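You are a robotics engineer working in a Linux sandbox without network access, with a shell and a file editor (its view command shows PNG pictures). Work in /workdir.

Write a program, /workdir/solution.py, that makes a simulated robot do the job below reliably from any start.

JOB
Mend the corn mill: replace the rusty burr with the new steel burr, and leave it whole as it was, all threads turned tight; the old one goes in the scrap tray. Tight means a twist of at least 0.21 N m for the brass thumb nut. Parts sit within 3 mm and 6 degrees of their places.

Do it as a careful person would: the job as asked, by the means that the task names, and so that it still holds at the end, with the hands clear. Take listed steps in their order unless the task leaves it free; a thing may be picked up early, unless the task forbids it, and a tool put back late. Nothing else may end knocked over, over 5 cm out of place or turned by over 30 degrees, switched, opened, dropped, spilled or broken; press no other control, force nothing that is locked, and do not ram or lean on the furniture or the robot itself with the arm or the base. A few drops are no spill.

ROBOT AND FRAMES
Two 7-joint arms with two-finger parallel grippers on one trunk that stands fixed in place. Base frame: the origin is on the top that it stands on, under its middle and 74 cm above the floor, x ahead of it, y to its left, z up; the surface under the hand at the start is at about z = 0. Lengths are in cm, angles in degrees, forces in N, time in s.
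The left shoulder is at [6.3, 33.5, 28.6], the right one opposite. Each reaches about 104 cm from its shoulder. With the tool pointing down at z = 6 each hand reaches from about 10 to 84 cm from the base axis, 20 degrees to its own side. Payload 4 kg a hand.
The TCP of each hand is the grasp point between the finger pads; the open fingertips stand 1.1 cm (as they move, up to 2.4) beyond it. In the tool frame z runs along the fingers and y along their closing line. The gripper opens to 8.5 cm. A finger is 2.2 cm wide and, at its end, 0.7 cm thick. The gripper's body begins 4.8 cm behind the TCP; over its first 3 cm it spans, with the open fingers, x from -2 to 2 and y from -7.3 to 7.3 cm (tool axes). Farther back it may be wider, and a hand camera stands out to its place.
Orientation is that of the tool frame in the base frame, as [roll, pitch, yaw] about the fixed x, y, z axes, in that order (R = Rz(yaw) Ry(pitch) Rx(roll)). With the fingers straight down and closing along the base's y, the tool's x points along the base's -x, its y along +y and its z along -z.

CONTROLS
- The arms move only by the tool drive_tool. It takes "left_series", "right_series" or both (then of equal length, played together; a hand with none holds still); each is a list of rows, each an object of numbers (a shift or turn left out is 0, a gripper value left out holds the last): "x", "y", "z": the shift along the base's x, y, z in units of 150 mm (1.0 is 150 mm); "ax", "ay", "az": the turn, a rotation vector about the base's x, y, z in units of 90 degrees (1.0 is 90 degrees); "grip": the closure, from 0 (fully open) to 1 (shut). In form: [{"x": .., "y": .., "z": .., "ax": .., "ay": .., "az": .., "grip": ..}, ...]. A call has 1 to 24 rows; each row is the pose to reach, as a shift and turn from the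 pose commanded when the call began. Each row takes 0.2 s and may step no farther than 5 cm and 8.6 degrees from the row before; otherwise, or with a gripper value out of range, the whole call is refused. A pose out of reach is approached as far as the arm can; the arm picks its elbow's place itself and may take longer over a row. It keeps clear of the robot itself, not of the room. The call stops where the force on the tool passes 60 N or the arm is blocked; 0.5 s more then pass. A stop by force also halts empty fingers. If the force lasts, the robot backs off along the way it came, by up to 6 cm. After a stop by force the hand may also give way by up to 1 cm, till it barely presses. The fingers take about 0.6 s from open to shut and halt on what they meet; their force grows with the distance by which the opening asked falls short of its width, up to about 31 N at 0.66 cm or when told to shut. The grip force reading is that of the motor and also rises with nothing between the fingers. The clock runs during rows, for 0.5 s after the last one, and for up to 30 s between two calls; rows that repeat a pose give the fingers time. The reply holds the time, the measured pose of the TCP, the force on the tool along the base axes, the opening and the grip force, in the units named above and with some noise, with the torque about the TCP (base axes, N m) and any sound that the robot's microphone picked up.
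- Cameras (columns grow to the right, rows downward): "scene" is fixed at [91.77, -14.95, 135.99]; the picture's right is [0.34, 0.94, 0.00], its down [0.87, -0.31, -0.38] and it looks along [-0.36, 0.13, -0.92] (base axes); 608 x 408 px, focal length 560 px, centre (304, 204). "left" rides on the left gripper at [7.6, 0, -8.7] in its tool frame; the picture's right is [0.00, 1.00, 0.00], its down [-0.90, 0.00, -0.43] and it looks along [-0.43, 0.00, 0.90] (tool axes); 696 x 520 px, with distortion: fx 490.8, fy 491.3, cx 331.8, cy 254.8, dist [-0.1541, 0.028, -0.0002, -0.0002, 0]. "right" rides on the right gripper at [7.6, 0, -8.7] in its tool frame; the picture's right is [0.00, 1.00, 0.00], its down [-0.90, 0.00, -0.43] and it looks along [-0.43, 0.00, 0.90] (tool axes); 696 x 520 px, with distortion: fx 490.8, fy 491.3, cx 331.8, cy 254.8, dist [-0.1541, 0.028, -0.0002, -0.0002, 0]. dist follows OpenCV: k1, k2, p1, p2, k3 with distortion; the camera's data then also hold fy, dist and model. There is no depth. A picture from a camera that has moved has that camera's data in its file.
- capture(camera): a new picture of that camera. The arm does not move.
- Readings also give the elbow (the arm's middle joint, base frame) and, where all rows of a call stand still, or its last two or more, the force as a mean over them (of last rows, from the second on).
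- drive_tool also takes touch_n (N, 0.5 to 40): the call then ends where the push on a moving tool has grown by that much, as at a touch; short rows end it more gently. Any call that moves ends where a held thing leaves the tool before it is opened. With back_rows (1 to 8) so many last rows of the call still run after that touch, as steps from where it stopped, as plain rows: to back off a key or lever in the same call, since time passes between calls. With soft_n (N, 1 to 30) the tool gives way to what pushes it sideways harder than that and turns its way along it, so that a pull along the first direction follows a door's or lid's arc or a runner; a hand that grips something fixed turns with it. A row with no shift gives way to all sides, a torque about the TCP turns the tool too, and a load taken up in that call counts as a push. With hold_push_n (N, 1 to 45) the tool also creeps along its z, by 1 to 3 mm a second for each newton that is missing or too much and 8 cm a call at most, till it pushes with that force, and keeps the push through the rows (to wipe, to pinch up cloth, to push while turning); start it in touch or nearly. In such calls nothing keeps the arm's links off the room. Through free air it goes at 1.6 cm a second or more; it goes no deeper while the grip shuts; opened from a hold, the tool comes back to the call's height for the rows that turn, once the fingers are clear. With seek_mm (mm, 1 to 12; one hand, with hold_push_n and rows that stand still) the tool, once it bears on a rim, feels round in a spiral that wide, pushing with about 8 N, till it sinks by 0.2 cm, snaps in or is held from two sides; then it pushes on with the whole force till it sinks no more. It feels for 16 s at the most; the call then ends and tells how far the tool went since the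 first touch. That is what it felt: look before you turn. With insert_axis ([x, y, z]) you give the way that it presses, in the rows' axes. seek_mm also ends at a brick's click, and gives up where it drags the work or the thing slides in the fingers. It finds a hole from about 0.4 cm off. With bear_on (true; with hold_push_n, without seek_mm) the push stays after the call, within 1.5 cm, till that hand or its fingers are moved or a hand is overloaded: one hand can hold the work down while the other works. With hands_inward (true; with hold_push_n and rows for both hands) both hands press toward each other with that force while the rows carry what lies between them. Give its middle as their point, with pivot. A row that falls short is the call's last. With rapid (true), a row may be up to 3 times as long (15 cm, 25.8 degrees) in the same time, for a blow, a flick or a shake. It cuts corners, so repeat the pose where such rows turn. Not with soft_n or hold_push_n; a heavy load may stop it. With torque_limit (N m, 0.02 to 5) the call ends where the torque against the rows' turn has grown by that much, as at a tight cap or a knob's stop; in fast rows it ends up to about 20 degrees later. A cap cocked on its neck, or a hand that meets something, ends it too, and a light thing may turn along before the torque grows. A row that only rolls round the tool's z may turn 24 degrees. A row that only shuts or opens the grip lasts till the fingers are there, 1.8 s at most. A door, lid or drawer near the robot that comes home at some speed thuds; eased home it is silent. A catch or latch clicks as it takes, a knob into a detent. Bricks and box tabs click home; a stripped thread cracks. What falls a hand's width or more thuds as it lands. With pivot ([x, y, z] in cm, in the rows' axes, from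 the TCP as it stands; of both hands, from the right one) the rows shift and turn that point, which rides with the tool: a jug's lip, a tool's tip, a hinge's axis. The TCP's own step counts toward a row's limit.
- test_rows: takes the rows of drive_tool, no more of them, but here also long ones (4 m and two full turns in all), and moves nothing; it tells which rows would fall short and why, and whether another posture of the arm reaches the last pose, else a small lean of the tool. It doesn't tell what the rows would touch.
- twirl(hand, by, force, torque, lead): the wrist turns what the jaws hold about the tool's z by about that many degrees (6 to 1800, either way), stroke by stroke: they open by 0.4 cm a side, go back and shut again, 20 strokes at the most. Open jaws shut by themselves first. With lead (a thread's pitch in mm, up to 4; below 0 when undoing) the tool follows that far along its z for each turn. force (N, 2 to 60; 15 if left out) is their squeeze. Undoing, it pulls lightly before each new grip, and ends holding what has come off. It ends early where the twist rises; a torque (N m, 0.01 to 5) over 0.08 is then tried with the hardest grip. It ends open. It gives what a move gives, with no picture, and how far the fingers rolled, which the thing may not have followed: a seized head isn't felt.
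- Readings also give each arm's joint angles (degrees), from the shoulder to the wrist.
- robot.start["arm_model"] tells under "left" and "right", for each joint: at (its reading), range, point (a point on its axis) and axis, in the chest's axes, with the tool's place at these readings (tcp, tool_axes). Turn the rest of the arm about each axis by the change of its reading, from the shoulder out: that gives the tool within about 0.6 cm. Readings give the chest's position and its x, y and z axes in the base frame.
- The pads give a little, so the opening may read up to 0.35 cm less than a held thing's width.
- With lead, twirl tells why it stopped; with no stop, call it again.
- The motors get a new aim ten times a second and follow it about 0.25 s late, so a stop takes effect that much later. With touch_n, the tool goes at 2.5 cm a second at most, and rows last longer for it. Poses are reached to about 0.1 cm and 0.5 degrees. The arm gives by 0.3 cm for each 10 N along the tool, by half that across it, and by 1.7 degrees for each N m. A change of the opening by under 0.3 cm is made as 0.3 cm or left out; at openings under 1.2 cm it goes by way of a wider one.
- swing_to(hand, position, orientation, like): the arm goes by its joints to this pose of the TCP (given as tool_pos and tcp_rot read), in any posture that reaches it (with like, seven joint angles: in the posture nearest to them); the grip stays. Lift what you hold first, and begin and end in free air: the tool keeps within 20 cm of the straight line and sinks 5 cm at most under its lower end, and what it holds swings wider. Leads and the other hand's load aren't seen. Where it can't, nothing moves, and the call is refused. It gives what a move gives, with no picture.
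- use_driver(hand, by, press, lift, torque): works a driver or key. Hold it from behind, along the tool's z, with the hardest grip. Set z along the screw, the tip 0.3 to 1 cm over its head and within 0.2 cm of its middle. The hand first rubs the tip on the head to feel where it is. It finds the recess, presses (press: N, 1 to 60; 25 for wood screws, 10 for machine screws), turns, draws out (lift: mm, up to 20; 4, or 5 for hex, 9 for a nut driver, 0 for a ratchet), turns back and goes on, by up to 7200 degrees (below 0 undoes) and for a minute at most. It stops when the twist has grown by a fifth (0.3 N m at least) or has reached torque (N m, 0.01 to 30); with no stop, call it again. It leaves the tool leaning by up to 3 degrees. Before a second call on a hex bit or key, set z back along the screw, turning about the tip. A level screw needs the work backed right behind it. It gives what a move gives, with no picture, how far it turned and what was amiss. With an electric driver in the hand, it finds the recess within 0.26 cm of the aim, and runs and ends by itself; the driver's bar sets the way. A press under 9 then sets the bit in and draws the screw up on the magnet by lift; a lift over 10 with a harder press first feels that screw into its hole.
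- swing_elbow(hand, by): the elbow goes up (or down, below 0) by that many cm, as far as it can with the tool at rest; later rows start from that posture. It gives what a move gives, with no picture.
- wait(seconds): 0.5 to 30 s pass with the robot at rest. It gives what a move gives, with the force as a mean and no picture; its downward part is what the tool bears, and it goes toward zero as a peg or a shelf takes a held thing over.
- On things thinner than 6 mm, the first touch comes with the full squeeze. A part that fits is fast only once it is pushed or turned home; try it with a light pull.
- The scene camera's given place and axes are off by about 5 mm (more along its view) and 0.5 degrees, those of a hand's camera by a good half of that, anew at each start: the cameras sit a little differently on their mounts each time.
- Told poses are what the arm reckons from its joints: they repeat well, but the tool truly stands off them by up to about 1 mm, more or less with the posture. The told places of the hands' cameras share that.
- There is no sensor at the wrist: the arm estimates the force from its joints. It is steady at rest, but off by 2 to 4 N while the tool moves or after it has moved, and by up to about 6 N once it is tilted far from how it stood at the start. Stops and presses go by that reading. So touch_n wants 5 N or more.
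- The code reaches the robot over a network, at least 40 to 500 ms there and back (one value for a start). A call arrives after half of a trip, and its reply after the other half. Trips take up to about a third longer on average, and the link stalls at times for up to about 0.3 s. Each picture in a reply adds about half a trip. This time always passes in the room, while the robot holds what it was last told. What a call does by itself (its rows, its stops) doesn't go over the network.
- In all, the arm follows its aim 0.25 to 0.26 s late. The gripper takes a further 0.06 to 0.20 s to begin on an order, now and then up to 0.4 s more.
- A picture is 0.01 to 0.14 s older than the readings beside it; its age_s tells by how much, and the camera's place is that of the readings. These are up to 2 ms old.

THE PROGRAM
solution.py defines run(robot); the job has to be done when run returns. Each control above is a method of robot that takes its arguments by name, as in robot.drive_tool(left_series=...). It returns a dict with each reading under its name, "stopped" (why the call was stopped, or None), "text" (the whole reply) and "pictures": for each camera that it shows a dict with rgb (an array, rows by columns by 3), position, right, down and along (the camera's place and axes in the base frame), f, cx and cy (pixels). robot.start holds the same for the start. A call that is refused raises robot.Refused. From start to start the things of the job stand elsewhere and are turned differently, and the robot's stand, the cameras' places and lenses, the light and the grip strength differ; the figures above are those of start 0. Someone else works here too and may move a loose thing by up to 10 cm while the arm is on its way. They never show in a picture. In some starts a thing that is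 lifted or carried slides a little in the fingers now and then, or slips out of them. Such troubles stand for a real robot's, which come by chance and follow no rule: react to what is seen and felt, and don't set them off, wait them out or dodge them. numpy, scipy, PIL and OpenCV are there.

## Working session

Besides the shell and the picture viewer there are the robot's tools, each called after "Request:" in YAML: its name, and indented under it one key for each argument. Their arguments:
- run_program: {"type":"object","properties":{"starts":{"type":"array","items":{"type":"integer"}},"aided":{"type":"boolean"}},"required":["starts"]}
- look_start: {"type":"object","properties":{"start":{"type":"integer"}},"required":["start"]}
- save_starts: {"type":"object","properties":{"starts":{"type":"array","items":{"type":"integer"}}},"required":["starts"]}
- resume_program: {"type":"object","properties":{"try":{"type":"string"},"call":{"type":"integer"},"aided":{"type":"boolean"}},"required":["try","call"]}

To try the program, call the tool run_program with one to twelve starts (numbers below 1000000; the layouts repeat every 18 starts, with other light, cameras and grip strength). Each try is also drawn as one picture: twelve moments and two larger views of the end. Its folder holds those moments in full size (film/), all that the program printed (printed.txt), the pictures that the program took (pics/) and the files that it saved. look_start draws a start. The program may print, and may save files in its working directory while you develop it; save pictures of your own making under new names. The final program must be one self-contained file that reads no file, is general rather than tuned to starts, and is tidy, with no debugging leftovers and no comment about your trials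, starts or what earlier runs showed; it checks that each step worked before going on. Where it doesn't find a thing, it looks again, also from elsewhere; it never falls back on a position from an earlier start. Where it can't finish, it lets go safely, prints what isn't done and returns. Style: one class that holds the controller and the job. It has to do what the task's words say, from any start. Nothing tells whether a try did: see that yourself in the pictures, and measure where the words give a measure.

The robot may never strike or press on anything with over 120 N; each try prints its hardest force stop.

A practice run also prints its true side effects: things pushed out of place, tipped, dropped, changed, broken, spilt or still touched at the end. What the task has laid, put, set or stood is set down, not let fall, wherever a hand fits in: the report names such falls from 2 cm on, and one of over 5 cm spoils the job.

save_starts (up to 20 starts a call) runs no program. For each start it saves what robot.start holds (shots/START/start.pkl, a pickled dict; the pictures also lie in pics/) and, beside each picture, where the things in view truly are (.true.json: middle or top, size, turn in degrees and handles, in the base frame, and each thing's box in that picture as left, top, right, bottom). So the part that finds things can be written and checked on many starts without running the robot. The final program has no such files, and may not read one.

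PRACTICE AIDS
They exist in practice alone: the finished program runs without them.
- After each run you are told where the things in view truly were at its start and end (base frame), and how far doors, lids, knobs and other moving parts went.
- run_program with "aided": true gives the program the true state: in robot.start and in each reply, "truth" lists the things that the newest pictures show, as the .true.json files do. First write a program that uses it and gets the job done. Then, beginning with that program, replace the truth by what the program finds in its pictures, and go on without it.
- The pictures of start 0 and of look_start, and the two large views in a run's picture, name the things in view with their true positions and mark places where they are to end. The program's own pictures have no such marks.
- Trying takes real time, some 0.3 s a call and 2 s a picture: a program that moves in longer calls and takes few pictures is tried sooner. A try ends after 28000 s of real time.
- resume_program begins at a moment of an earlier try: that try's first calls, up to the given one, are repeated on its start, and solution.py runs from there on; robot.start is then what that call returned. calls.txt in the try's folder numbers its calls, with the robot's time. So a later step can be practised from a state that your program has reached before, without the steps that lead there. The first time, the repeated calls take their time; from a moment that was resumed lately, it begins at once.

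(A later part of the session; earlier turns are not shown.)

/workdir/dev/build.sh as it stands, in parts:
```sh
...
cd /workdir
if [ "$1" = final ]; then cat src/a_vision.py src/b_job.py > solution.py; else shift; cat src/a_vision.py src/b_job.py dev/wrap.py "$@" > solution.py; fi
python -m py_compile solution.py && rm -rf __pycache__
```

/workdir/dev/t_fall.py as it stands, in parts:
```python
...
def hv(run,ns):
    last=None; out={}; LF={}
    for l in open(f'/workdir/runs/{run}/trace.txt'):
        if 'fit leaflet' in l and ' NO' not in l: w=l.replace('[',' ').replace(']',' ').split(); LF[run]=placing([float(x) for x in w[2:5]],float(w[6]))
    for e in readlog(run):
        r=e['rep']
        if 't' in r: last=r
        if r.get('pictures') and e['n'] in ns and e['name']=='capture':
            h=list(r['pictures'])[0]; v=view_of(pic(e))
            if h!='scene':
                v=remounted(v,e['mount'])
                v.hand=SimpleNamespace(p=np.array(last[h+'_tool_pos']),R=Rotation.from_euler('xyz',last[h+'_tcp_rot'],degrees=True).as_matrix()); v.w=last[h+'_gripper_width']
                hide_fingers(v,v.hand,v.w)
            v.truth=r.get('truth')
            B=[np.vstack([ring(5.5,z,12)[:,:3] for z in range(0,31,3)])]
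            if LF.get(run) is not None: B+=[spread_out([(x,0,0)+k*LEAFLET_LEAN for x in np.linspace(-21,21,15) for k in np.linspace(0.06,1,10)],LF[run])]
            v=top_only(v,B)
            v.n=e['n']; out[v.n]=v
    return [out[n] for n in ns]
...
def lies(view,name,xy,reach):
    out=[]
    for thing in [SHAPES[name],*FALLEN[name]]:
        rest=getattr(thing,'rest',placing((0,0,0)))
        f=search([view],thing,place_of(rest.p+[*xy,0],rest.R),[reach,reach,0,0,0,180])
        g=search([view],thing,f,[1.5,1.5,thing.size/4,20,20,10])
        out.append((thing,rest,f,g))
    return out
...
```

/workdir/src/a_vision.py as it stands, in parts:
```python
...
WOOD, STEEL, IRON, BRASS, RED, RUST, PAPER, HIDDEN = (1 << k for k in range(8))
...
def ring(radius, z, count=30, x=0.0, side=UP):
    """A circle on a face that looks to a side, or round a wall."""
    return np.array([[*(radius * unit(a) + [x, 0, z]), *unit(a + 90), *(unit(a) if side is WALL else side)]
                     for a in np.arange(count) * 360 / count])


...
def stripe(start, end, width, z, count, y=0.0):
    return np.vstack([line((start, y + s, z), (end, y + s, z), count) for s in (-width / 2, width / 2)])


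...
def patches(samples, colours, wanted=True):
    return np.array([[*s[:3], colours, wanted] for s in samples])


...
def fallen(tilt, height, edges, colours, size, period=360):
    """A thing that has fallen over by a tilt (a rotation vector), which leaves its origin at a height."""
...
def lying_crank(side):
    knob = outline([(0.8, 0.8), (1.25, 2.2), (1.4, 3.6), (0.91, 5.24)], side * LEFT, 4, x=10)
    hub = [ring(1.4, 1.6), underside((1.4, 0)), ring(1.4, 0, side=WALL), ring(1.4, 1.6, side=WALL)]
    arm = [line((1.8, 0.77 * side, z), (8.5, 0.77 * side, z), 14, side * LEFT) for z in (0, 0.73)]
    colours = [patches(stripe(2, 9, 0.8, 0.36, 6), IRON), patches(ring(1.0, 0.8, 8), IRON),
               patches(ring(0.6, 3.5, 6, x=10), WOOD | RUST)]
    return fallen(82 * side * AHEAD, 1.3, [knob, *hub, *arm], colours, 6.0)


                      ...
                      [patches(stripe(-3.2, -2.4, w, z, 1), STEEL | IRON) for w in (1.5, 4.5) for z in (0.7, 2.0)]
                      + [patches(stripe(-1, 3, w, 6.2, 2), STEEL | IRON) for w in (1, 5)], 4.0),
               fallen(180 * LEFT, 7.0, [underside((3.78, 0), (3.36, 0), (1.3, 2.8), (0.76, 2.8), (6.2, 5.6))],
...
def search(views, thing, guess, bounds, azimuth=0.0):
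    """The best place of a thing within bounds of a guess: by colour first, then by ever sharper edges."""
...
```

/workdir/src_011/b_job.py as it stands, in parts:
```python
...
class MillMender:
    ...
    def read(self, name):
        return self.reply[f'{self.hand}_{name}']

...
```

View /workdir/view/a.png

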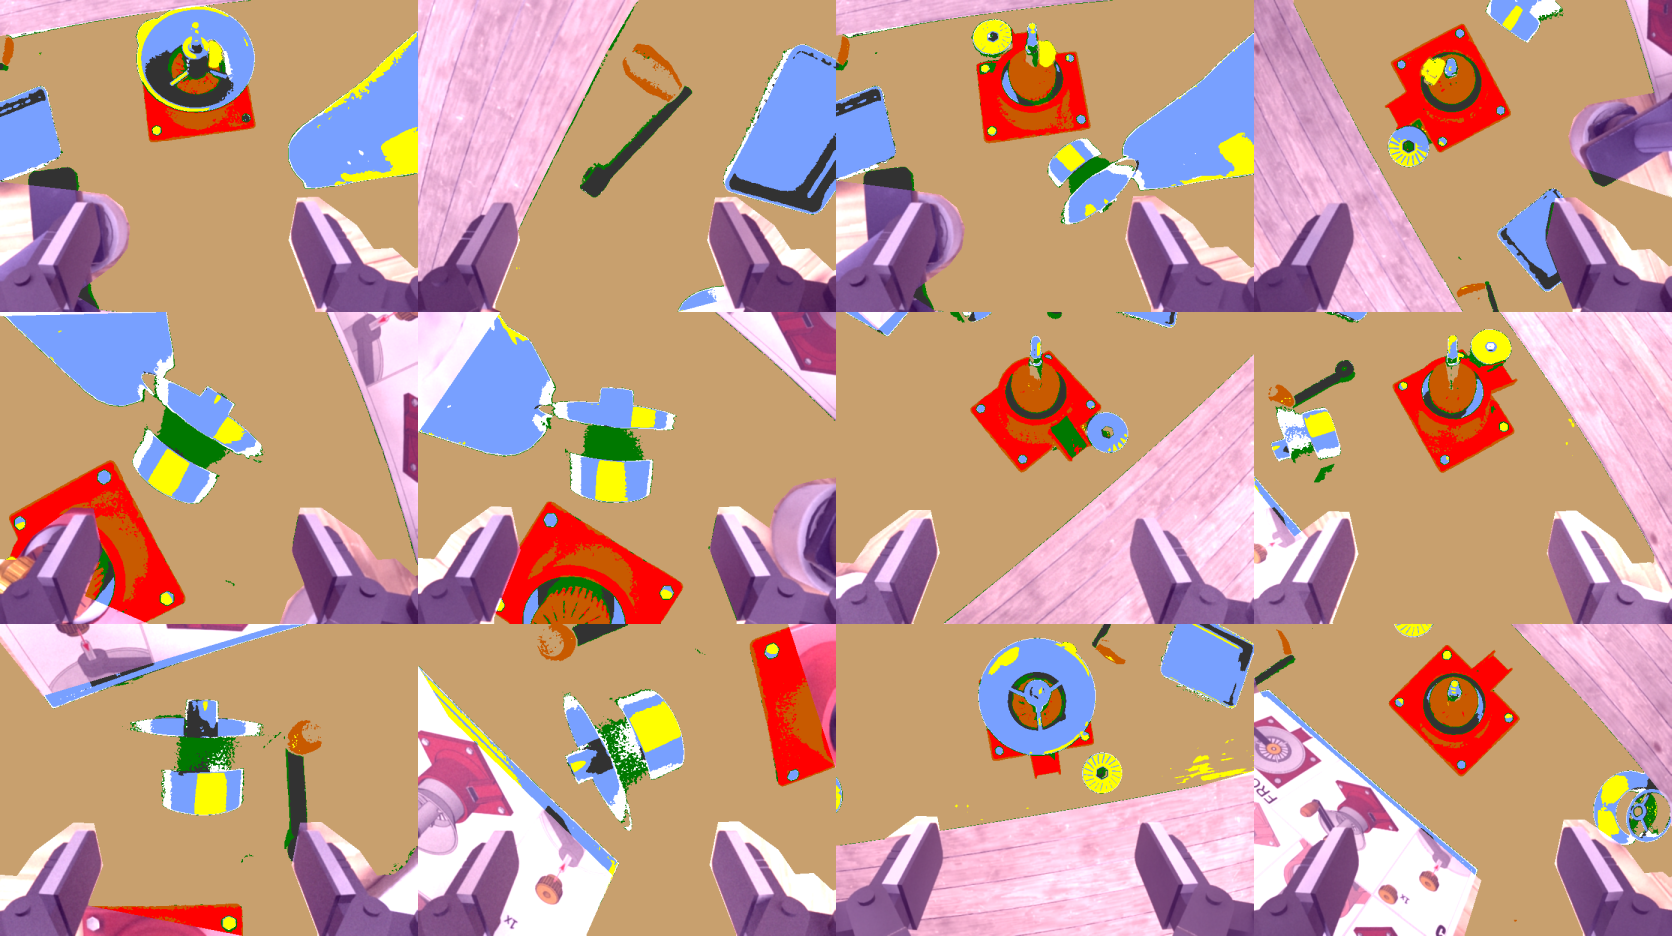

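```bash
cd /workdir; python - <<'E'
s=open('src/a_vision.py').read()
s=s.replace('''               patches(ring(0.6, 3.5, 6, x=10), WOOD | RUST)]
    return fallen(82''','''               patches(ring(0.6, 3.5, 6, x=10), WOOD | RUST),
               *(patches(stripe(2.5, 7.5, 0, z, 3), IRON | STEEL, False) for z in (-1.2, 1.9))]
    return fallen(82''')
s=s.replace('''                      + [patches(stripe(-1, 3, w, 6.2, 2), STEEL | IRON) for w in (1, 5)], 4.0),''','''                      + [patches(stripe(-0.8, 0.8, 1, 7, 2), STEEL | IRON), patches(stripe(3, 5, 4, 5.7, 1), STEEL | IRON)], 4.0),''')
open('src/a_vision.py','w').write(s)
s=open('dev/t_fall.py').read()
s=s.replace("B=[np.vstack([ring(5.5,z,12)[:,:3] for z in range(0,31,3)])]","B=[np.vstack([ring(r,z,12)[:,:3]+[x,y,0] for z in range(0,31,3)]) for x,y,r in((6,33,6),(6,-33,6),(0,0,4))]")
s=s.replace("        g=search([view],thing,f,[1.5","        f=max(f,search([view],thing,f,[6,6,0,0,0,180]),key=merit)\n        g=search([view],thing,f,[1.5")
open('dev/t_fall.py','w').write(s)
E
cd dev; (python t_fall.py crank > /tmp/n.txt 2>&1) &  python t_fall.py hopper > /tmp/h.txt 2>&1; wait; (cat /tmp/n.txt; head -12 /tmp/h.txt) | cut -c1-200 | sed 's/array//'
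```

```text
start37 80 crank 0: 0.48 0.83 > 0.55 0.82 | 82: 0.25 0.92 > 0.25 0.92 | 82: 0.28 1.00 > 0.27 1.00 => 0 (78, ([16.4, -3.5,  1. ])) 2s
start37 82 crank 0: 0.18 0.64 > 0.22 0.64 | 82: 0.49 0.77 > 0.50 0.69 | 82: 0.73 1.00 > 0.71 1.00 => 82 (78, ([-0., -0., -0.])) 2s
start37 85 crank 0: 0.23 1.00 > 0.32 0.83 | 82: 0.31 0.69 > 0.35 0.69 | 82: 0.58 0.96 > 0.77 1.00 => 78 (78, ([ 0.1, -0.1, -0.1])) 2s
start37 87 crank 0: 0.27 0.36 > 0.31 0.18 | 82: 0.25 1.00 > 0.33 0.92 | 82: 0.68 1.00 > 0.80 1.00 => 77 (78, ([ 0. , -0.1,  0.1])) 2s
start37 89 crank 0: 0.23 0.95 > 0.27 0.95 | 82: 0.20 0.89 > 0.35 0.85 | 82: 0.57 0.96 > 0.74 1.00 => 78 (78, ([ 0. , -0.1, -0.1])) 2s
start46 78 crank 0: 0.29 0.93 > 0.42 0.50 | 82: 0.40 0.67 > 0.27 0.56 | 82: 0.37 0.61 > 0.27 0.78 => 82 (90, ([-7.5, -5.3,  0.3])) 2s
start46 80 crank 0: 0.16 0.55 > 0.17 0.45 | 82: 0.18 0.22 > 0.19 0.26 | 82: 0.40 0.94 > 0.40 0.94 => 82 (90, ([-0.3, -2.1,  0.3])) 2s
start46 83 crank 0: 0.25 0.81 > 0.23 0.74 | 82: 0.37 0.85 > 0.19 1.00 | 82: 0.46 0.69 > 0.63 1.00 => 89 (90, ([-0.1,  0.3, -0.7])) 2s
start46 85 crank 0: 0.21 0.58 > 0.39 0.58 | 82: 0.26 0.89 > 0.25 0.88 | 82: 0.32 0.88 > 0.29 0.88 => 82 (90, ([-4.4,  1.4,  0.3])) 2s
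start46 87 crank 0: 0.21 0.79 > 0.18 0.79 | 82: 0.35 0.88 > 0.33 0.88 | 82: 0.49 1.00 > 0.72 1.00 => 88 (90, ([ 0.1,  0.2, -0.7])) 2s
start39 83 crank 0: 0.14 0.59 > 0.19 0.68 | 82: 0.28 1.00 > 0.29 1.00 | 82: 0.61 1.00 > 0.63 1.00 => 82 (78, ([-0.1,  0.2, -0. ])) 2s
start39 85 crank 0: 0.18 0.64 > 0.17 0.86 | 82: 0.28 1.00 > 0.28 1.00 | 82: 0.56 1.00 > 0.61 1.00 => 82 (78, ([-0.1,  0.2, -0. ])) 2s
start39 88 crank 0: 0.17 0.82 > 0.17 0.82 | 82: 0.24 1.00 > 0.28 1.00 | 82: 0.50 1.00 > 0.70 1.00 => 78 (78, ([-0.1,  0. , -0.7])) 2s
start47 123 crank 0: 0.82 1.00 > 0.87 1.00 | 82: 0.25 0.89 > 0.27 1.00 | 82: 0.28 1.00 > 0.30 1.00 => 0 (0, ([-0.1, -0.1,  0. ])) 2s
start47 125 crank 0: 0.55 1.00 > 0.70 1.00 | 82: 0.34 0.65 > 0.30 0.77 | 82: 0.47 1.00 > 0.45 1.00 => 1 (0, ([ 0.2, -0.1, -0.5])) 2s
start46 101 hopper 0: 0.09 0.57 > 0.16 0.43 | 67: 0.51 0.86 > 0.51 0.86 | 180: 0.17 0.46 > 0.15 0.68 => 67 (67, ([ 0.2, -0.2, -0. ])) 2s
start46 103 hopper 0: 0.14 0.43 > 0.12 0.43 | 67: 0.17 0.89 > 0.17 0.89 | 180: 0.15 0.56 > 0.07 0.69 => 67 (67, ([ 0.2, -0.2, -0. ])) 2s
start46 106 hopper 0: 0.11 0.42 > 0.12 0.37 | 67: 0.21 0.86 > 0.23 0.86 | 180: 0.07 0.51 > 0.07 0.51 => 67 (67, ([ 0.1, -0.2, -0. ])) 3s
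start46 108 hopper 0: 0.10 0.54 > 0.05 0.55 | 67: 0.55 0.86 > 0.60 0.86 | 180: 0.09 0.72 > 0.15 0.81 => 67 (67, ([ 0.1, -0.2, -0. ])) 3s
start46 110 hopper 0: 0.21 0.21 > 0.21 0.21 | 67: 0.18 0.92 > 0.21 0.79 | 180: 0.09 0.38 > 0.10 0.52 => 67 (67, ([-0.1,  0. , -0. ])) 3s
start47 118 hopper 0: 0.11 0.43 > 0.09 0.43 | 67: 0.07 0.71 > 0.07 0.71 | 180: 0.13 0.57 > 0.13 0.57 => 180 (69, ([-12.5,   3.9,  -1.8])) 3s
start47 120 hopper 0: 0.27 0.19 > 0.25 0.27 | 67: 0.27 0.86 > 0.33 0.86 | 180: 0.22 0.34 > 0.22 0.36 => 67 (69, ([-0.2,  0. ,  0.1])) 2s
start47 123 hopper 0: 0.06 0.55 > 0.08 0.50 | 67: 0.34 0.86 > 0.57 0.86 | 180: 0.16 0.45 > 0.25 0.50 => 69 (69, ([-0.1, -0. , -0.2])) 3s
start47 125 hopper 0: 0.11 0.33 > 0.13 0.34 | 67: 0.26 0.80 > 0.24 0.80 | 180: 0.11 0.39 > 0.09 0.49 => 67 (69, ([0. , 0.1, 0.1])) 3s
start47 127 hopper 0: 0.14 0.40 > 0.09 0.46 | 67: 0.21 0.86 > 0.24 0.79 | 180: 0.07 0.50 > 0.11 0.66 => 67 (69, ([-0.1,  0.1,  0.1])) 2s
start42 122 hopper 0: 0.18 0.43 > 0.24 0.36 | 67: 0.03 0.86 > 0.03 0.86 | 180: 0.15 0.64 > 0.11 0.80 => 180 (180, ([ 4.8, -4.6, -0.6])) 2s
start42 127 hopper 0: 0.22 0.39 > 0.26 0.50 | 67: 0.17 0.78 > 0.16 0.78 | 180: 0.36 0.89 > 0.68 0.89 => 179 (180, ([ 0. , -0. , -0.1])) 2s
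```

```bash
cd /workdir && ls && wc -l src/*.py && cat src/a_vision.py
```

```text
dev
pics
runs
shots
solution.py
src
src_011
start0
view
  409 src/a_vision.py
  793 src/b_job.py
 1202 total
"""Mend the corn mill: take it apart, change the burr, and build it up again.

Lengths are in cm and angles in degrees. A part's origin is the middle of its bore at its underside.
A tool pose is [x, y, z, azimuth, lean, roll]: the azimuth is the bearing of the camera's side of the
hand, and a lean tips the fingers toward that bearing.
"""
from types import SimpleNamespace

import cv2
import numpy as np
from scipy.spatial.transform import Rotation

AHEAD, LEFT, UP = np.eye(3)
WOOD, STEEL, IRON, BRASS, RED, RUST, PAPER, HIDDEN = (1 << k for k in range(8))


# ---------------------------------------------------------------- geometry

def unit(azimuth):
    return np.array([np.cos(np.radians(azimuth)), np.sin(np.radians(azimuth)), 0.0])


def bearing(v):
    return np.degrees(np.arctan2(v[1], v[0]))


def wrap(angle, period=360.0):
    return (angle + period / 2) % period - period / 2


def turn(vector):
    return Rotation.from_rotvec(vector, degrees=True).as_matrix()


def place_of(p, R):
    return SimpleNamespace(p=np.array(p, float), R=R, yaw=bearing(R[:, 0]), tilt=np.degrees(np.arccos(np.clip(R[2, 2], -1, 1))))


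def placing(p, yaw=0.0):
    """An upright thing's place."""
    return SimpleNamespace(p=np.array(p, float), R=turn(yaw * UP), yaw=yaw, tilt=0.0)


def spread_out(points, at):
    """Points of a thing in the base frame; further columns are kept."""
    points = np.array(points, float)
    points[:, :3] = points[:, :3] @ at.R.T + at.p
    return points


# ---------------------------------------------------------------- what the things look like
# An edge sample is [point, tangent, side it is seen from]; a patch is [point, colours, wanted or not].

WALL = None


def ring(radius, z, count=30, x=0.0, side=UP):
    """A circle on a face that looks to a side, or round a wall."""
    return np.array([[*(radius * unit(a) + [x, 0, z]), *unit(a + 90), *(unit(a) if side is WALL else side)]
                     for a in np.arange(count) * 360 / count])


def line(a, b, count, side=UP):
    a, b = np.array(a, float), np.array(b, float)
    return np.array([[*(a + (b - a) * (k + 0.5) / count), *((b - a) / np.linalg.norm(b - a)), *side]
                     for k in range(count)])


def repeated(edges, times, first=0.0):
    return np.vstack([(edges.reshape(-1, 3) @ turn((first + k * 360 / times) * UP).T).reshape(-1, 9)
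                      for k in range(times)])


def shifted(samples, x=0.0, y=0.0, z=0.0):
    return samples + np.pad([x, y, z], (0, samples.shape[1] - 3))


def hexagon(flats, z, count):
    return repeated(line((flats / 2, -flats / 4.2, z), (flats / 2, flats / 4.2, z), count), 6)


def stripe(start, end, width, z, count, y=0.0):
    return np.vstack([line((start, y + s, z), (end, y + s, z), count) for s in (-width / 2, width / 2)])


def oblong(x, y, z, corner):
    return repeated(np.vstack([line((x, corner - y, z), (x, y - corner, z), 12),
                               line((corner - x, y, z), (x - corner, y, z), 12)]), 2)


def patches(samples, colours, wanted=True):
    return np.array([[*s[:3], colours, wanted] for s in samples])


def shape(edges, colours, size, period):
    """A thing as it stands; a fit needs so many of its edge samples in view for a full score."""
    edges = np.vstack(edges)
    return SimpleNamespace(edges=edges, patches=np.vstack(colours), size=size, period=period, enough=0.4 * len(edges))


def burr_shape(colour, face):
    return shape([ring(2.8, 2.2, 48), hexagon(1.68, 2.2, 6), repeated(stripe(1.5, 2.5, 0.14, 2.2, 2, 0.4), 18)],
                 [patches(ring(1.25, 2.2, 6), face), patches(ring(2.25, 2.2, 18), face),
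                  patches(ring(3.9, 0.0, 12), colour, False)], 2.8, 60)


NUT_EDGES = [ring(1.35, 1.8), ring(0.42, 1.8), ring(1.49, 0.7, side=WALL)]
ARM_EDGES = [stripe(1.8, 8.5, 1.54, 0.73, 14), ring(0.91, 5.24, 14, x=10)]
SPOKE_EDGES = [stripe(1.4, 3.5, 0.4, 3.42, 6), line((3.6, -0.15, 3.42), (3.6, 0.15, 3.42), 3),
               *(line((1.8, 0.2 * s, 2.85), (3.2, 0.2 * s, 2.85), 4, (0, s, 0)) for s in (-1, 1))]
FUNNEL_EDGES = [ring(6.19, 5.85), ring(6.19, 5.28, side=WALL), ring(5.78, 5.85), ring(3.33, 3.05),
                repeated(np.vstack(SPOKE_EDGES), 3, 30)]
PLATE_EDGES = [oblong(7.47, 5.98, 0.68, 0.6)] + [shifted(hexagon(1.17, 1.36, 1), x, y)
                                                  for x in (-6.2, 6.2) for y in (-4.7, 4.7)]
LEAFLET_LEAN = np.array([0.0, 13.5, 26.5])
SHAPES = {
    'nut': shape(NUT_EDGES, [patches(ring(0.9, 1.8, 8), BRASS), patches(ring(1.3, 1.2, 8), BRASS),
                             patches(ring(0.15, 1.8, 3), WOOD, False), patches(ring(2.5, 0.6, 10), BRASS, False)], 1.5, 0),
    'crank': shape([ring(1.4, 1.6), ring(1.4, 0.0, side=WALL), hexagon(1.06, 1.6, 5), *ARM_EDGES],
                   [patches(ring(1.0, 1.6, 8), IRON), patches(stripe(2, 8, 0.8, 0.7, 5), IRON),
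                    patches(stripe(2.5, 8, 3.2, 0.7, 4), IRON, False),
                    patches(ring(0.6, 4.5, 4, x=10), WOOD | RUST)], 6.0, 360),
    'hopper': shape([*FUNNEL_EDGES, ring(1.3, 7.7, 24), ring(0.74, 7.7, 24)],
                    [patches(ring(4.4, 4.3, 12), STEEL), patches(ring(5.6, 5.6, 16), STEEL),
                     patches(ring(7.2, 5.5, 16), STEEL, False)], 4.0, 120),
    'steel burr': burr_shape(STEEL, STEEL | IRON),
    'rusty burr': burr_shape(RUST, RUST),
    'tray': shape([oblong(6.43, 5.48, 2.35, 1.2)],
                  [patches(oblong(5.3, 4.3, 1.0, 0)[::2], STEEL | RUST), patches(ring(2.5, 0.4, 6), STEEL | RUST),
                   patches(oblong(7.6, 6.6, 1.5, 0)[::2], STEEL, False)], 6.0, 180),
    'bare mill': shape([*PLATE_EDGES, ring(4.59, 6.9), ring(3.98, 6.9), ring(0.3, 17.4, 16)],
                       [patches(ring(4.3, 6.9, 12), RED), patches(stripe(-7, 7, 7, 0.8, 2), RED)], 6.0, 180),
    'mill': shape([*PLATE_EDGES, shifted(np.vstack(FUNNEL_EDGES), z=6.2), shifted(np.vstack(ARM_EDGES), z=14),
                   shifted(np.vstack(NUT_EDGES), z=15.6)],
                  [patches(ring(5.2, 11.3, 16), STEEL), patches(ring(0.9, 17.4, 6), BRASS),
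                   patches(stripe(2.5, 8.5, 0.6, 14.7, 4), IRON), patches(oblong(6.8, 5.3, 0.8, 1.5)[::4], RED),
                   patches(oblong(9.5, 8, 0, 0)[::6], RED, False)], 6.0, 360),
    'leaflet': shape([line((-21, 0, 0), (21, 0, 0), 24), line((-21, 13.5, 26.5), (21, 13.5, 26.5), 12)]
                     + [line((x, 0, 0), (x, 13.5, 26.5), 16) for x in (-21, 21)],
                     [patches(line((-21, 0, 0), (21, 0, 0), 10)[:, :3] + k * LEAFLET_LEAN, colours, wanted)
                      for k, colours, wanted in ((0.03, PAPER, True), (0.3, WOOD, False), (0.55, PAPER, True),
                                                 (0.95, PAPER, True))]
                     + [patches(line((x, 0, 0), (x, 13.5, 26.5), 6), PAPER, abs(x) < 21) for x in (-23, -20, 20, 23)]
                     + [patches(line((-21, -1.5, 0), (21, -1.5, 0), 12), WOOD)], 15.0, 360),
}


def outline(profile, side, count, x=0.0):
    """The outline of a turned wall, given as pairs of radius and height, seen from one side."""
    return np.vstack([shifted(line(r * across + z * UP, r2 * across + z2 * UP, count, side), x)
                      for (r, z), (r2, z2) in zip(profile, profile[1:]) for across in np.cross([side, -side], UP)])


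def turned(profile, count):
    """The edges of a turned wall that has tipped ahead."""
    return np.vstack([outline(profile, -AHEAD, count), *(ring(r, z, side=WALL) for r, z in profile)])


def underside(*circles):
    return np.vstack([ring(r, z, side=-UP) for r, z in circles])


def fallen(tilt, height, edges, colours, size, period=360):
    """A thing that has fallen over by a tilt (a rotation vector), which leaves its origin at a height."""
    edges, R = np.vstack(edges), turn(tilt)
    points = edges[:, :3] @ R.T
    round_it = np.array([points[np.argmax(points @ unit(a))] + 1.3 * unit(a) for a in range(0, 360, 30)]) @ R
    thing = shape([edges], [*colours, patches(round_it, colours[0][0, 3], False)], size, period)
    thing.enough, thing.rest = 0.7 * (edges[:, 6:] @ R[2] > 0.15).sum(), place_of(height * UP, R)
    return thing


def lying_crank(side):
    knob = outline([(0.8, 0.8), (1.25, 2.2), (1.4, 3.6), (0.91, 5.24)], side * LEFT, 4, x=10)
    hub = [ring(1.4, 1.6), underside((1.4, 0)), ring(1.4, 0, side=WALL), ring(1.4, 1.6, side=WALL)]
    arm = [line((1.8, 0.77 * side, z), (8.5, 0.77 * side, z), 14, side * LEFT) for z in (0, 0.73)]
    colours = [patches(stripe(2, 9, 0.8, 0.36, 6), IRON), patches(ring(1.0, 0.8, 8), IRON),
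               patches(ring(0.6, 3.5, 6, x=10), WOOD | RUST),
               *(patches(stripe(2.5, 7.5, 0, z, 3), IRON | STEEL, False) for z in (-1.2, 1.9))]
    return fallen(82 * side * AHEAD, 1.3, [knob, *hub, *arm], colours, 6.0)


def lying_burr(colour):
    return fallen(90 * LEFT, 2.8, [turned([(2.8, 0), (2.8, 2.2)], 6), SHAPES['steel burr'].edges, underside((2.8, 0))],
                  [patches(ring(2.1, 1.1, 12), colour)], 2.8)


NUT_COLOURS = [patches(ring(1.15, 1.2, 8), BRASS), patches(ring(0.7, 0.3, 6), BRASS)]
FALLEN = {
    'nut': [fallen(90 * LEFT, 1.5, [turned([(1.0, 0), (1.0, 0.5), (1.5, 0.75), (1.5, 1.7)], 3), *NUT_EDGES[:2],
                                    underside((0.42, 0), (1.0, 0))], NUT_COLOURS, 1.5),
            fallen(180 * LEFT, 1.8, [underside((0.42, 0), (1.0, 0), (1.5, 0.75))], NUT_COLOURS, 1.5, 0)],
    'crank': [lying_crank(1), lying_crank(-1)],
    'hopper': [fallen(67 * LEFT, 3.45, [turned([(3.78, 0), (3.78, 3.0), (6.2, 5.6)], 6), ring(5.82, 5.9), ring(1.3, 7.7),
                                        ring(0.74, 7.7), outline([(1.3, 6.5), (1.3, 7.7)], -AHEAD, 5)],
                      [patches(stripe(-3.2, -2.4, w, z, 1), STEEL | IRON) for w in (1.5, 4.5) for z in (0.7, 2.0)]
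                      + [patches(stripe(-0.8, 0.8, 1, 7, 2), STEEL | IRON), patches(stripe(3, 5, 4, 5.7, 1), STEEL | IRON)], 4.0),
               fallen(180 * LEFT, 7.0, [underside((3.78, 0), (3.36, 0), (1.3, 2.8), (0.76, 2.8), (6.2, 5.6))],
                      [patches(ring(r, z, 12), STEEL | IRON) for r, z in ((3.57, 0), (1.03, 2.8), (5.4, 4.8))], 8.0, 0)],
    'steel burr': [lying_burr(STEEL | IRON),
                   fallen(180 * LEFT, 2.2, [ring(2.8, 0, 48, side=-UP), hexagon(1.68, 0, 6) * np.repeat([1, -1], [8, 1])],
                          [patches(ring(r, 0, 12), STEEL) for r in (1.4, 2.25)], 2.8, 60)],
    'rusty burr': [lying_burr(RUST)],
}


# ---------------------------------------------------------------- pictures

def colour_labels(image):
    """Colour flags for each pixel, with the colour cast taken out by the table's wood."""
    logs = np.log(image + 4)
    redness, yellowness, light = logs[..., 0] - logs[..., 1], logs[..., 1] - logs[..., 2], image.max(axis=2)
    woody = (abs(redness - 0.18) < 0.11) & (abs(yellowness - 0.36) < 0.13) & (light > 90)
    if woody.mean() > 0.05:
        redness, yellowness = redness + 0.17 - np.median(redness[woody]), yellowness + 0.33 - np.median(yellowness[woody])
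    glare = (image[..., :2].min(axis=2) > 205) & (redness < 0.09)
    wood = (abs(redness - 0.19) < 0.12) & (abs(yellowness - 0.37) < 0.15) & (light > 55)
    return (WOOD * wood
            + STEEL * ((redness < 0.08) & (redness + yellowness < 0.17) & (light > 55))
            + IRON * ((redness < 0.12) & (yellowness < 0.16) & (light < 110))
            + BRASS * ((yellowness > 0.6) | (yellowness - redness > 0.4) | glare)
            + RED * ((redness > 0.36) & (yellowness < 0.2))
            + RUST * ((redness > 0.3) & (abs(yellowness - 0.38) < 0.22))
            + PAPER * ((abs(redness - 0.03) < 0.08) & (abs(yellowness - 0.1) < 0.11) & (light > 95))).astype(np.uint8)


def view_of(picture):
    """A picture with its camera, its colour flags and its grain (the edges' direction, as a doubled angle)."""
    image = cv2.GaussianBlur(np.asarray(picture['rgb'], np.float32), (0, 0), 0.7)
    gx, gy = (cv2.Sobel(image, -1, k, 1 - k, scale=1 / 8) for k in (1, 0))
    xx, yy, xy = (cv2.GaussianBlur((a * b).sum(axis=2), (0, 0), 0.8) for a, b in ((gx, gx), (gy, gy), (gx, gy)))
    labels = colour_labels(image)
    bare = cv2.erode(labels & WOOD, np.ones((5, 5), np.uint8))
    axes = np.array([picture['right'], picture['down'], picture['along']]).T
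    return SimpleNamespace(
        image=image, labels=labels, grain=np.dstack([yy - xx, -2 * xy]) * ((1 - bare) / (xx + yy + 60))[..., None],
        p=np.array(picture['position'], float), R=Rotation.from_matrix(axes).as_matrix(),
        focal=np.array([picture['f'], picture.get('fy', picture['f'])]), centre=np.array([picture['cx'], picture['cy']]),
        dist=np.array(picture.get('dist', np.zeros(5)), float))


def remounted(view, change):
    """The view with its camera shifted and turned in its own axes."""
    return SimpleNamespace(**dict(vars(view), p=view.p + view.R @ change[:3], R=view.R @ turn(change[3:])))


def project(view, points):
    c = (points - view.p) @ view.R
    x, y = (c[..., k] / np.maximum(c[..., 2], 1e-3) for k in (0, 1))
    r = np.minimum(x * x + y * y, 1.5)
    k1, k2, p1, p2, k3 = view.dist
    g = 1 + r * (k1 + r * (k2 + r * k3))
    return np.stack([x * g + 2 * p1 * x * y + p2 * (r + 2 * x * x),
                     y * g + p1 * (r + 2 * y * y) + 2 * p2 * x * y], axis=-1) * view.focal + view.centre


def hide(view, points):
    """Flag the pixels that a convex body covers."""
    points = points[(points - view.p) @ view.R[:, 2] > 0.5 * np.linalg.norm(points - view.p, axis=1)]
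    if len(points):
        cv2.fillConvexPoly(view.labels, cv2.convexHull(np.round(project(view, points)).astype(np.int32)), HIDDEN)


def hide_fingers(view, hand, opening):
    y, tip = opening / 2, 2.35 - 1.2 * (opening / 8.5) ** 2.5
    for side in (-1, 1):
        for solid in ([(y, tip), (y + 0.9, tip), (y + 1.7, tip - 1.9), (y, tip - 3.8), (y + 1.7, tip - 3.8)],
                      [(y + 0.1, tip - 3.2), (y + 2.4, tip - 3.2), (7.3, -5.0), (y * 0.8, -5.5)]):
            hide(view, spread_out([(x, side * a, b) for a, b in solid for x in (-1.1, 1.2)], hand))


def top_only(view, bodies):
    """The view with some bodies hidden, and all that lies beyond the top."""
    wood = cv2.morphologyEx(view.labels & WOOD, cv2.MORPH_OPEN, np.ones((11, 11), np.uint8))
    if wood.any():
        cv2.fillConvexPoly(wood, cv2.convexHull(cv2.findNonZero(wood)), WOOD)
    view = SimpleNamespace(**dict(vars(view), labels=np.where(wood, view.labels, HIDDEN).astype(np.uint8)))
    for points in bodies:
        hide(view, points)
    return view


def labels_at(view, uv):
    height, width = view.labels.shape
    u, v = np.round(uv[..., 0]).astype(int), np.round(uv[..., 1]).astype(int)
    inside = (u > 1) & (u < width - 2) & (v > 1) & (v < height - 2)
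    return np.where(inside, view.labels[v * inside, u * inside], HIDDEN)


def read_at(layer, uv):
    return cv2.remap(layer, np.clip(uv, -9, 9999).astype(np.float32), None, cv2.INTER_LINEAR)


def edges_in(view, edges, p, R):
    """Pixels, directions and visibility of a thing's edge samples, for one place or a stack of places."""
    points, tangents, sides = (edges[:, k:k + 3] @ np.swapaxes(R, -1, -2) for k in (0, 3, 6))
    points = points + p[..., None, :]
    uv = project(view, points)
    along = project(view, points + 0.02 * tangents) - uv
    sight = view.p - points
    seen = ((sight * sides).sum(axis=-1) > 0.15 * np.linalg.norm(sight, axis=-1)) & (labels_at(view, uv) != HIDDEN)
    return uv, along / (np.linalg.norm(along, axis=-1, keepdims=True) + 1e-12), seen


def along_grain(grain, along):
    return grain[..., 0] * (along[..., 0] ** 2 - along[..., 1] ** 2) + grain[..., 1] * 2 * along[..., 0] * along[..., 1]


def colour_score(views, thing, p, R):
    """How well the colours agree at a stack of places; both the thing and its surroundings have to."""
    points = thing.patches[:, :3] @ np.swapaxes(R, -1, -2) + p[:, None]
    labels = np.array([labels_at(view, project(view, points)) for view in views])
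    seen, wanted = labels != HIDDEN, thing.patches[:, 4] > 0
    agree = (((labels & thing.patches[:, 3].astype(int)) > 0) == wanted) & seen
    score = agree[..., wanted].sum(axis=(0, 2)) / np.maximum(seen[..., wanted].sum(axis=(0, 2)), 0.5 * wanted.sum())
    return score * (1 - (seen & ~agree)[..., ~wanted].sum(axis=(0, 2)) / (seen[..., ~wanted].sum(axis=(0, 2)) + 4))


def edge_score(views, thing, p, R, blur):
    """How well the edges agree at a stack of places, with the pictures' edges smeared by blur cm."""
    total, count = 0.0, 0
    for view in views:
        pixels = max(0.5, blur * view.focal[0] / np.linalg.norm(p[0] - view.p))
        uv, along, seen = edges_in(view, thing.edges, p, R)
        grain = read_at(cv2.GaussianBlur(view.grain, (0, 0), pixels), uv)
        total += (along_grain(grain, along) * seen).sum(axis=1) * (1 + pixels / 3)
        count += seen.sum(axis=1)
    return total / np.maximum(count, thing.enough)


def nearest_edges(view, edges, p, R, reach):
    """For each edge sample the picture's nearest edge within reach pixels: place, normal, weight, visibility."""
    uv, along, seen = edges_in(view, edges, p, R)
    normal = along[:, ::-1] * [1, -1]
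    steps = np.arange(-reach - 1, reach + 1.01, 0.5)
    across = uv[:, None] + steps[:, None] * normal[:, None]
    profile = sum(read_at(view.image, across + k * along[:, None]) for k in (-1.5, 0, 1.5)) / 3
    slope = np.linalg.norm(profile[:, 2:] - profile[:, :-2], axis=2)
    before, here, after, steps = slope[:, :-2], slope[:, 1:-1], slope[:, 2:], steps[2:-2]
    grain = read_at(view.grain, across[:, 2:-2])
    parallel = along_grain(grain, along[:, None]) > 0.8 * np.linalg.norm(grain, axis=2)
    weight = ((here >= before) & (here > after) & parallel) * here ** 2 / (here ** 2 + 25)
    best = np.arange(len(uv)), np.argmax(weight * np.exp(-(steps / reach) ** 2), axis=1)
    fraction = np.clip(0.25 * (before - after)[best] / np.minimum((before - 2 * here + after)[best], -1e-6), -0.3, 0.3)
    return uv + (steps[best[1]] + fraction)[:, None] * normal, normal, weight[best] * seen, seen


def displaced(guess, x, azimuth):
    """Places reached from a guess by shifts and turns, given along and across a bearing."""
    axes = turn(azimuth * UP)
    return guess.p + x[..., :3] @ axes.T, turn(x[..., 3:6] @ axes.T) @ guess.R


def refine(views, thing, guess, doubt, azimuth=0.0, first=np.zeros(6), mount_doubt=np.zeros(6), reaches=(5, 3, 2, 2)):
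    """Fit a thing's place (and the camera's mount) to the pictures' edges; a doubt of 0 fixes that freedom."""
    doubt, x = np.array([*doubt, *mount_doubt], float), np.array([*first, *np.zeros(6)])
    free = np.flatnonzero(doubt)

    def state(x):
        return [remounted(view, x[6:]) for view in views], *displaced(guess, x, azimuth)

    def misses(x):
        cameras, p, R = state(x)
        points = thing.edges[:, :3] @ R.T + p
        return np.concatenate([((project(c, points) - m[0]) * m[1]).sum(axis=1) for c, m in zip(cameras, matches)])

    for reach in reaches:
        cameras, p, R = state(x)
        matches = [nearest_edges(camera, thing.edges, p, R, reach) for camera in cameras]
        weight, seen = (np.concatenate([m[k] for m in matches]) for k in (2, 3))
        miss, step = misses(x), np.zeros(len(free))
        slope = np.array([misses(x + 0.001 * doubt[k] * np.eye(12)[k]) - miss for k in free]).T * 1000
        for _ in range(4):
            trust = 0.3 * weight / (1 + ((miss + slope @ step) / (0.4 * reach)) ** 2) ** 2
            step = -np.linalg.solve(slope.T @ (trust[:, None] * slope) + np.eye(len(free)),
                                    slope.T @ (trust * miss) + x[free] / doubt[free])
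        x[free] += step * doubt[free]
    cameras, p, R = state(x)
    return SimpleNamespace(**vars(place_of(p, R)), x=x,
                           edges=(weight / (1 + (misses(x) / 1.2) ** 4)).sum() / max(seen.sum(), thing.enough),
                           colours=colour_score(cameras, thing, p[None], R[None])[0])


def search(views, thing, guess, bounds, azimuth=0.0):
    """The best place of a thing within bounds of a guess: by colour first, then by ever sharper edges."""
    random = np.random.default_rng(0)
    bounds = np.array([*bounds[:5], min(bounds[5], thing.period / 2)], float)
    scale = np.array([1, 1, 1] + [57.3 / thing.size] * 3)
    step = min(bounds[0] / 2, max(0.6, thing.size / 7))
    count = int(np.clip(np.prod(np.maximum(1.5 * bounds / scale / step, 1)), 1000, 60000))
    x = random.uniform(-1, 1, (count, 6)) * bounds * (np.arange(count) > 0)[:, None]
    x = x[np.argsort(-colour_score(views, thing, *displaced(guess, x, azimuth)))[:1000], None]
    for keep in (64, 32, 16, 10, 6, 4, 3, 3):
        p, R = displaced(guess, x.reshape(-1, 6), azimuth)
        score = (colour_score(views, thing, p, R) + edge_score(views, thing, p, R, 0.6 * step)).reshape(len(x), -1)
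        order = np.argsort(-score.max(axis=1))[:keep]
        parents = x[order, score.argmax(axis=1)[order]]
        noise = random.normal(size=(keep, 640 // keep, 6)) * np.minimum(step * scale, bounds / 2)
        noise[:, 0] = 0
        x, step = np.clip(parents[:, None] + noise, -bounds, bounds), 0.65 * step
    fits = [refine(views, thing, guess, bounds / 2, azimuth, first, reaches=(8, 5, 3, 2, 2)) for first in parents]
    best = max(fits, key=merit)
    spun = np.array([[*best.x[:5], yaw] for yaw in np.arange(-bounds[5], bounds[5] + 1)])
    first = spun[np.argmax(edge_score(views, thing, *displaced(guess, spun, azimuth), 0.03))]
    return max(best, refine(views, thing, guess, bounds / 2, azimuth, first), key=merit)


def merit(fit):
    return fit.edges + 0.3 * fit.colours
```

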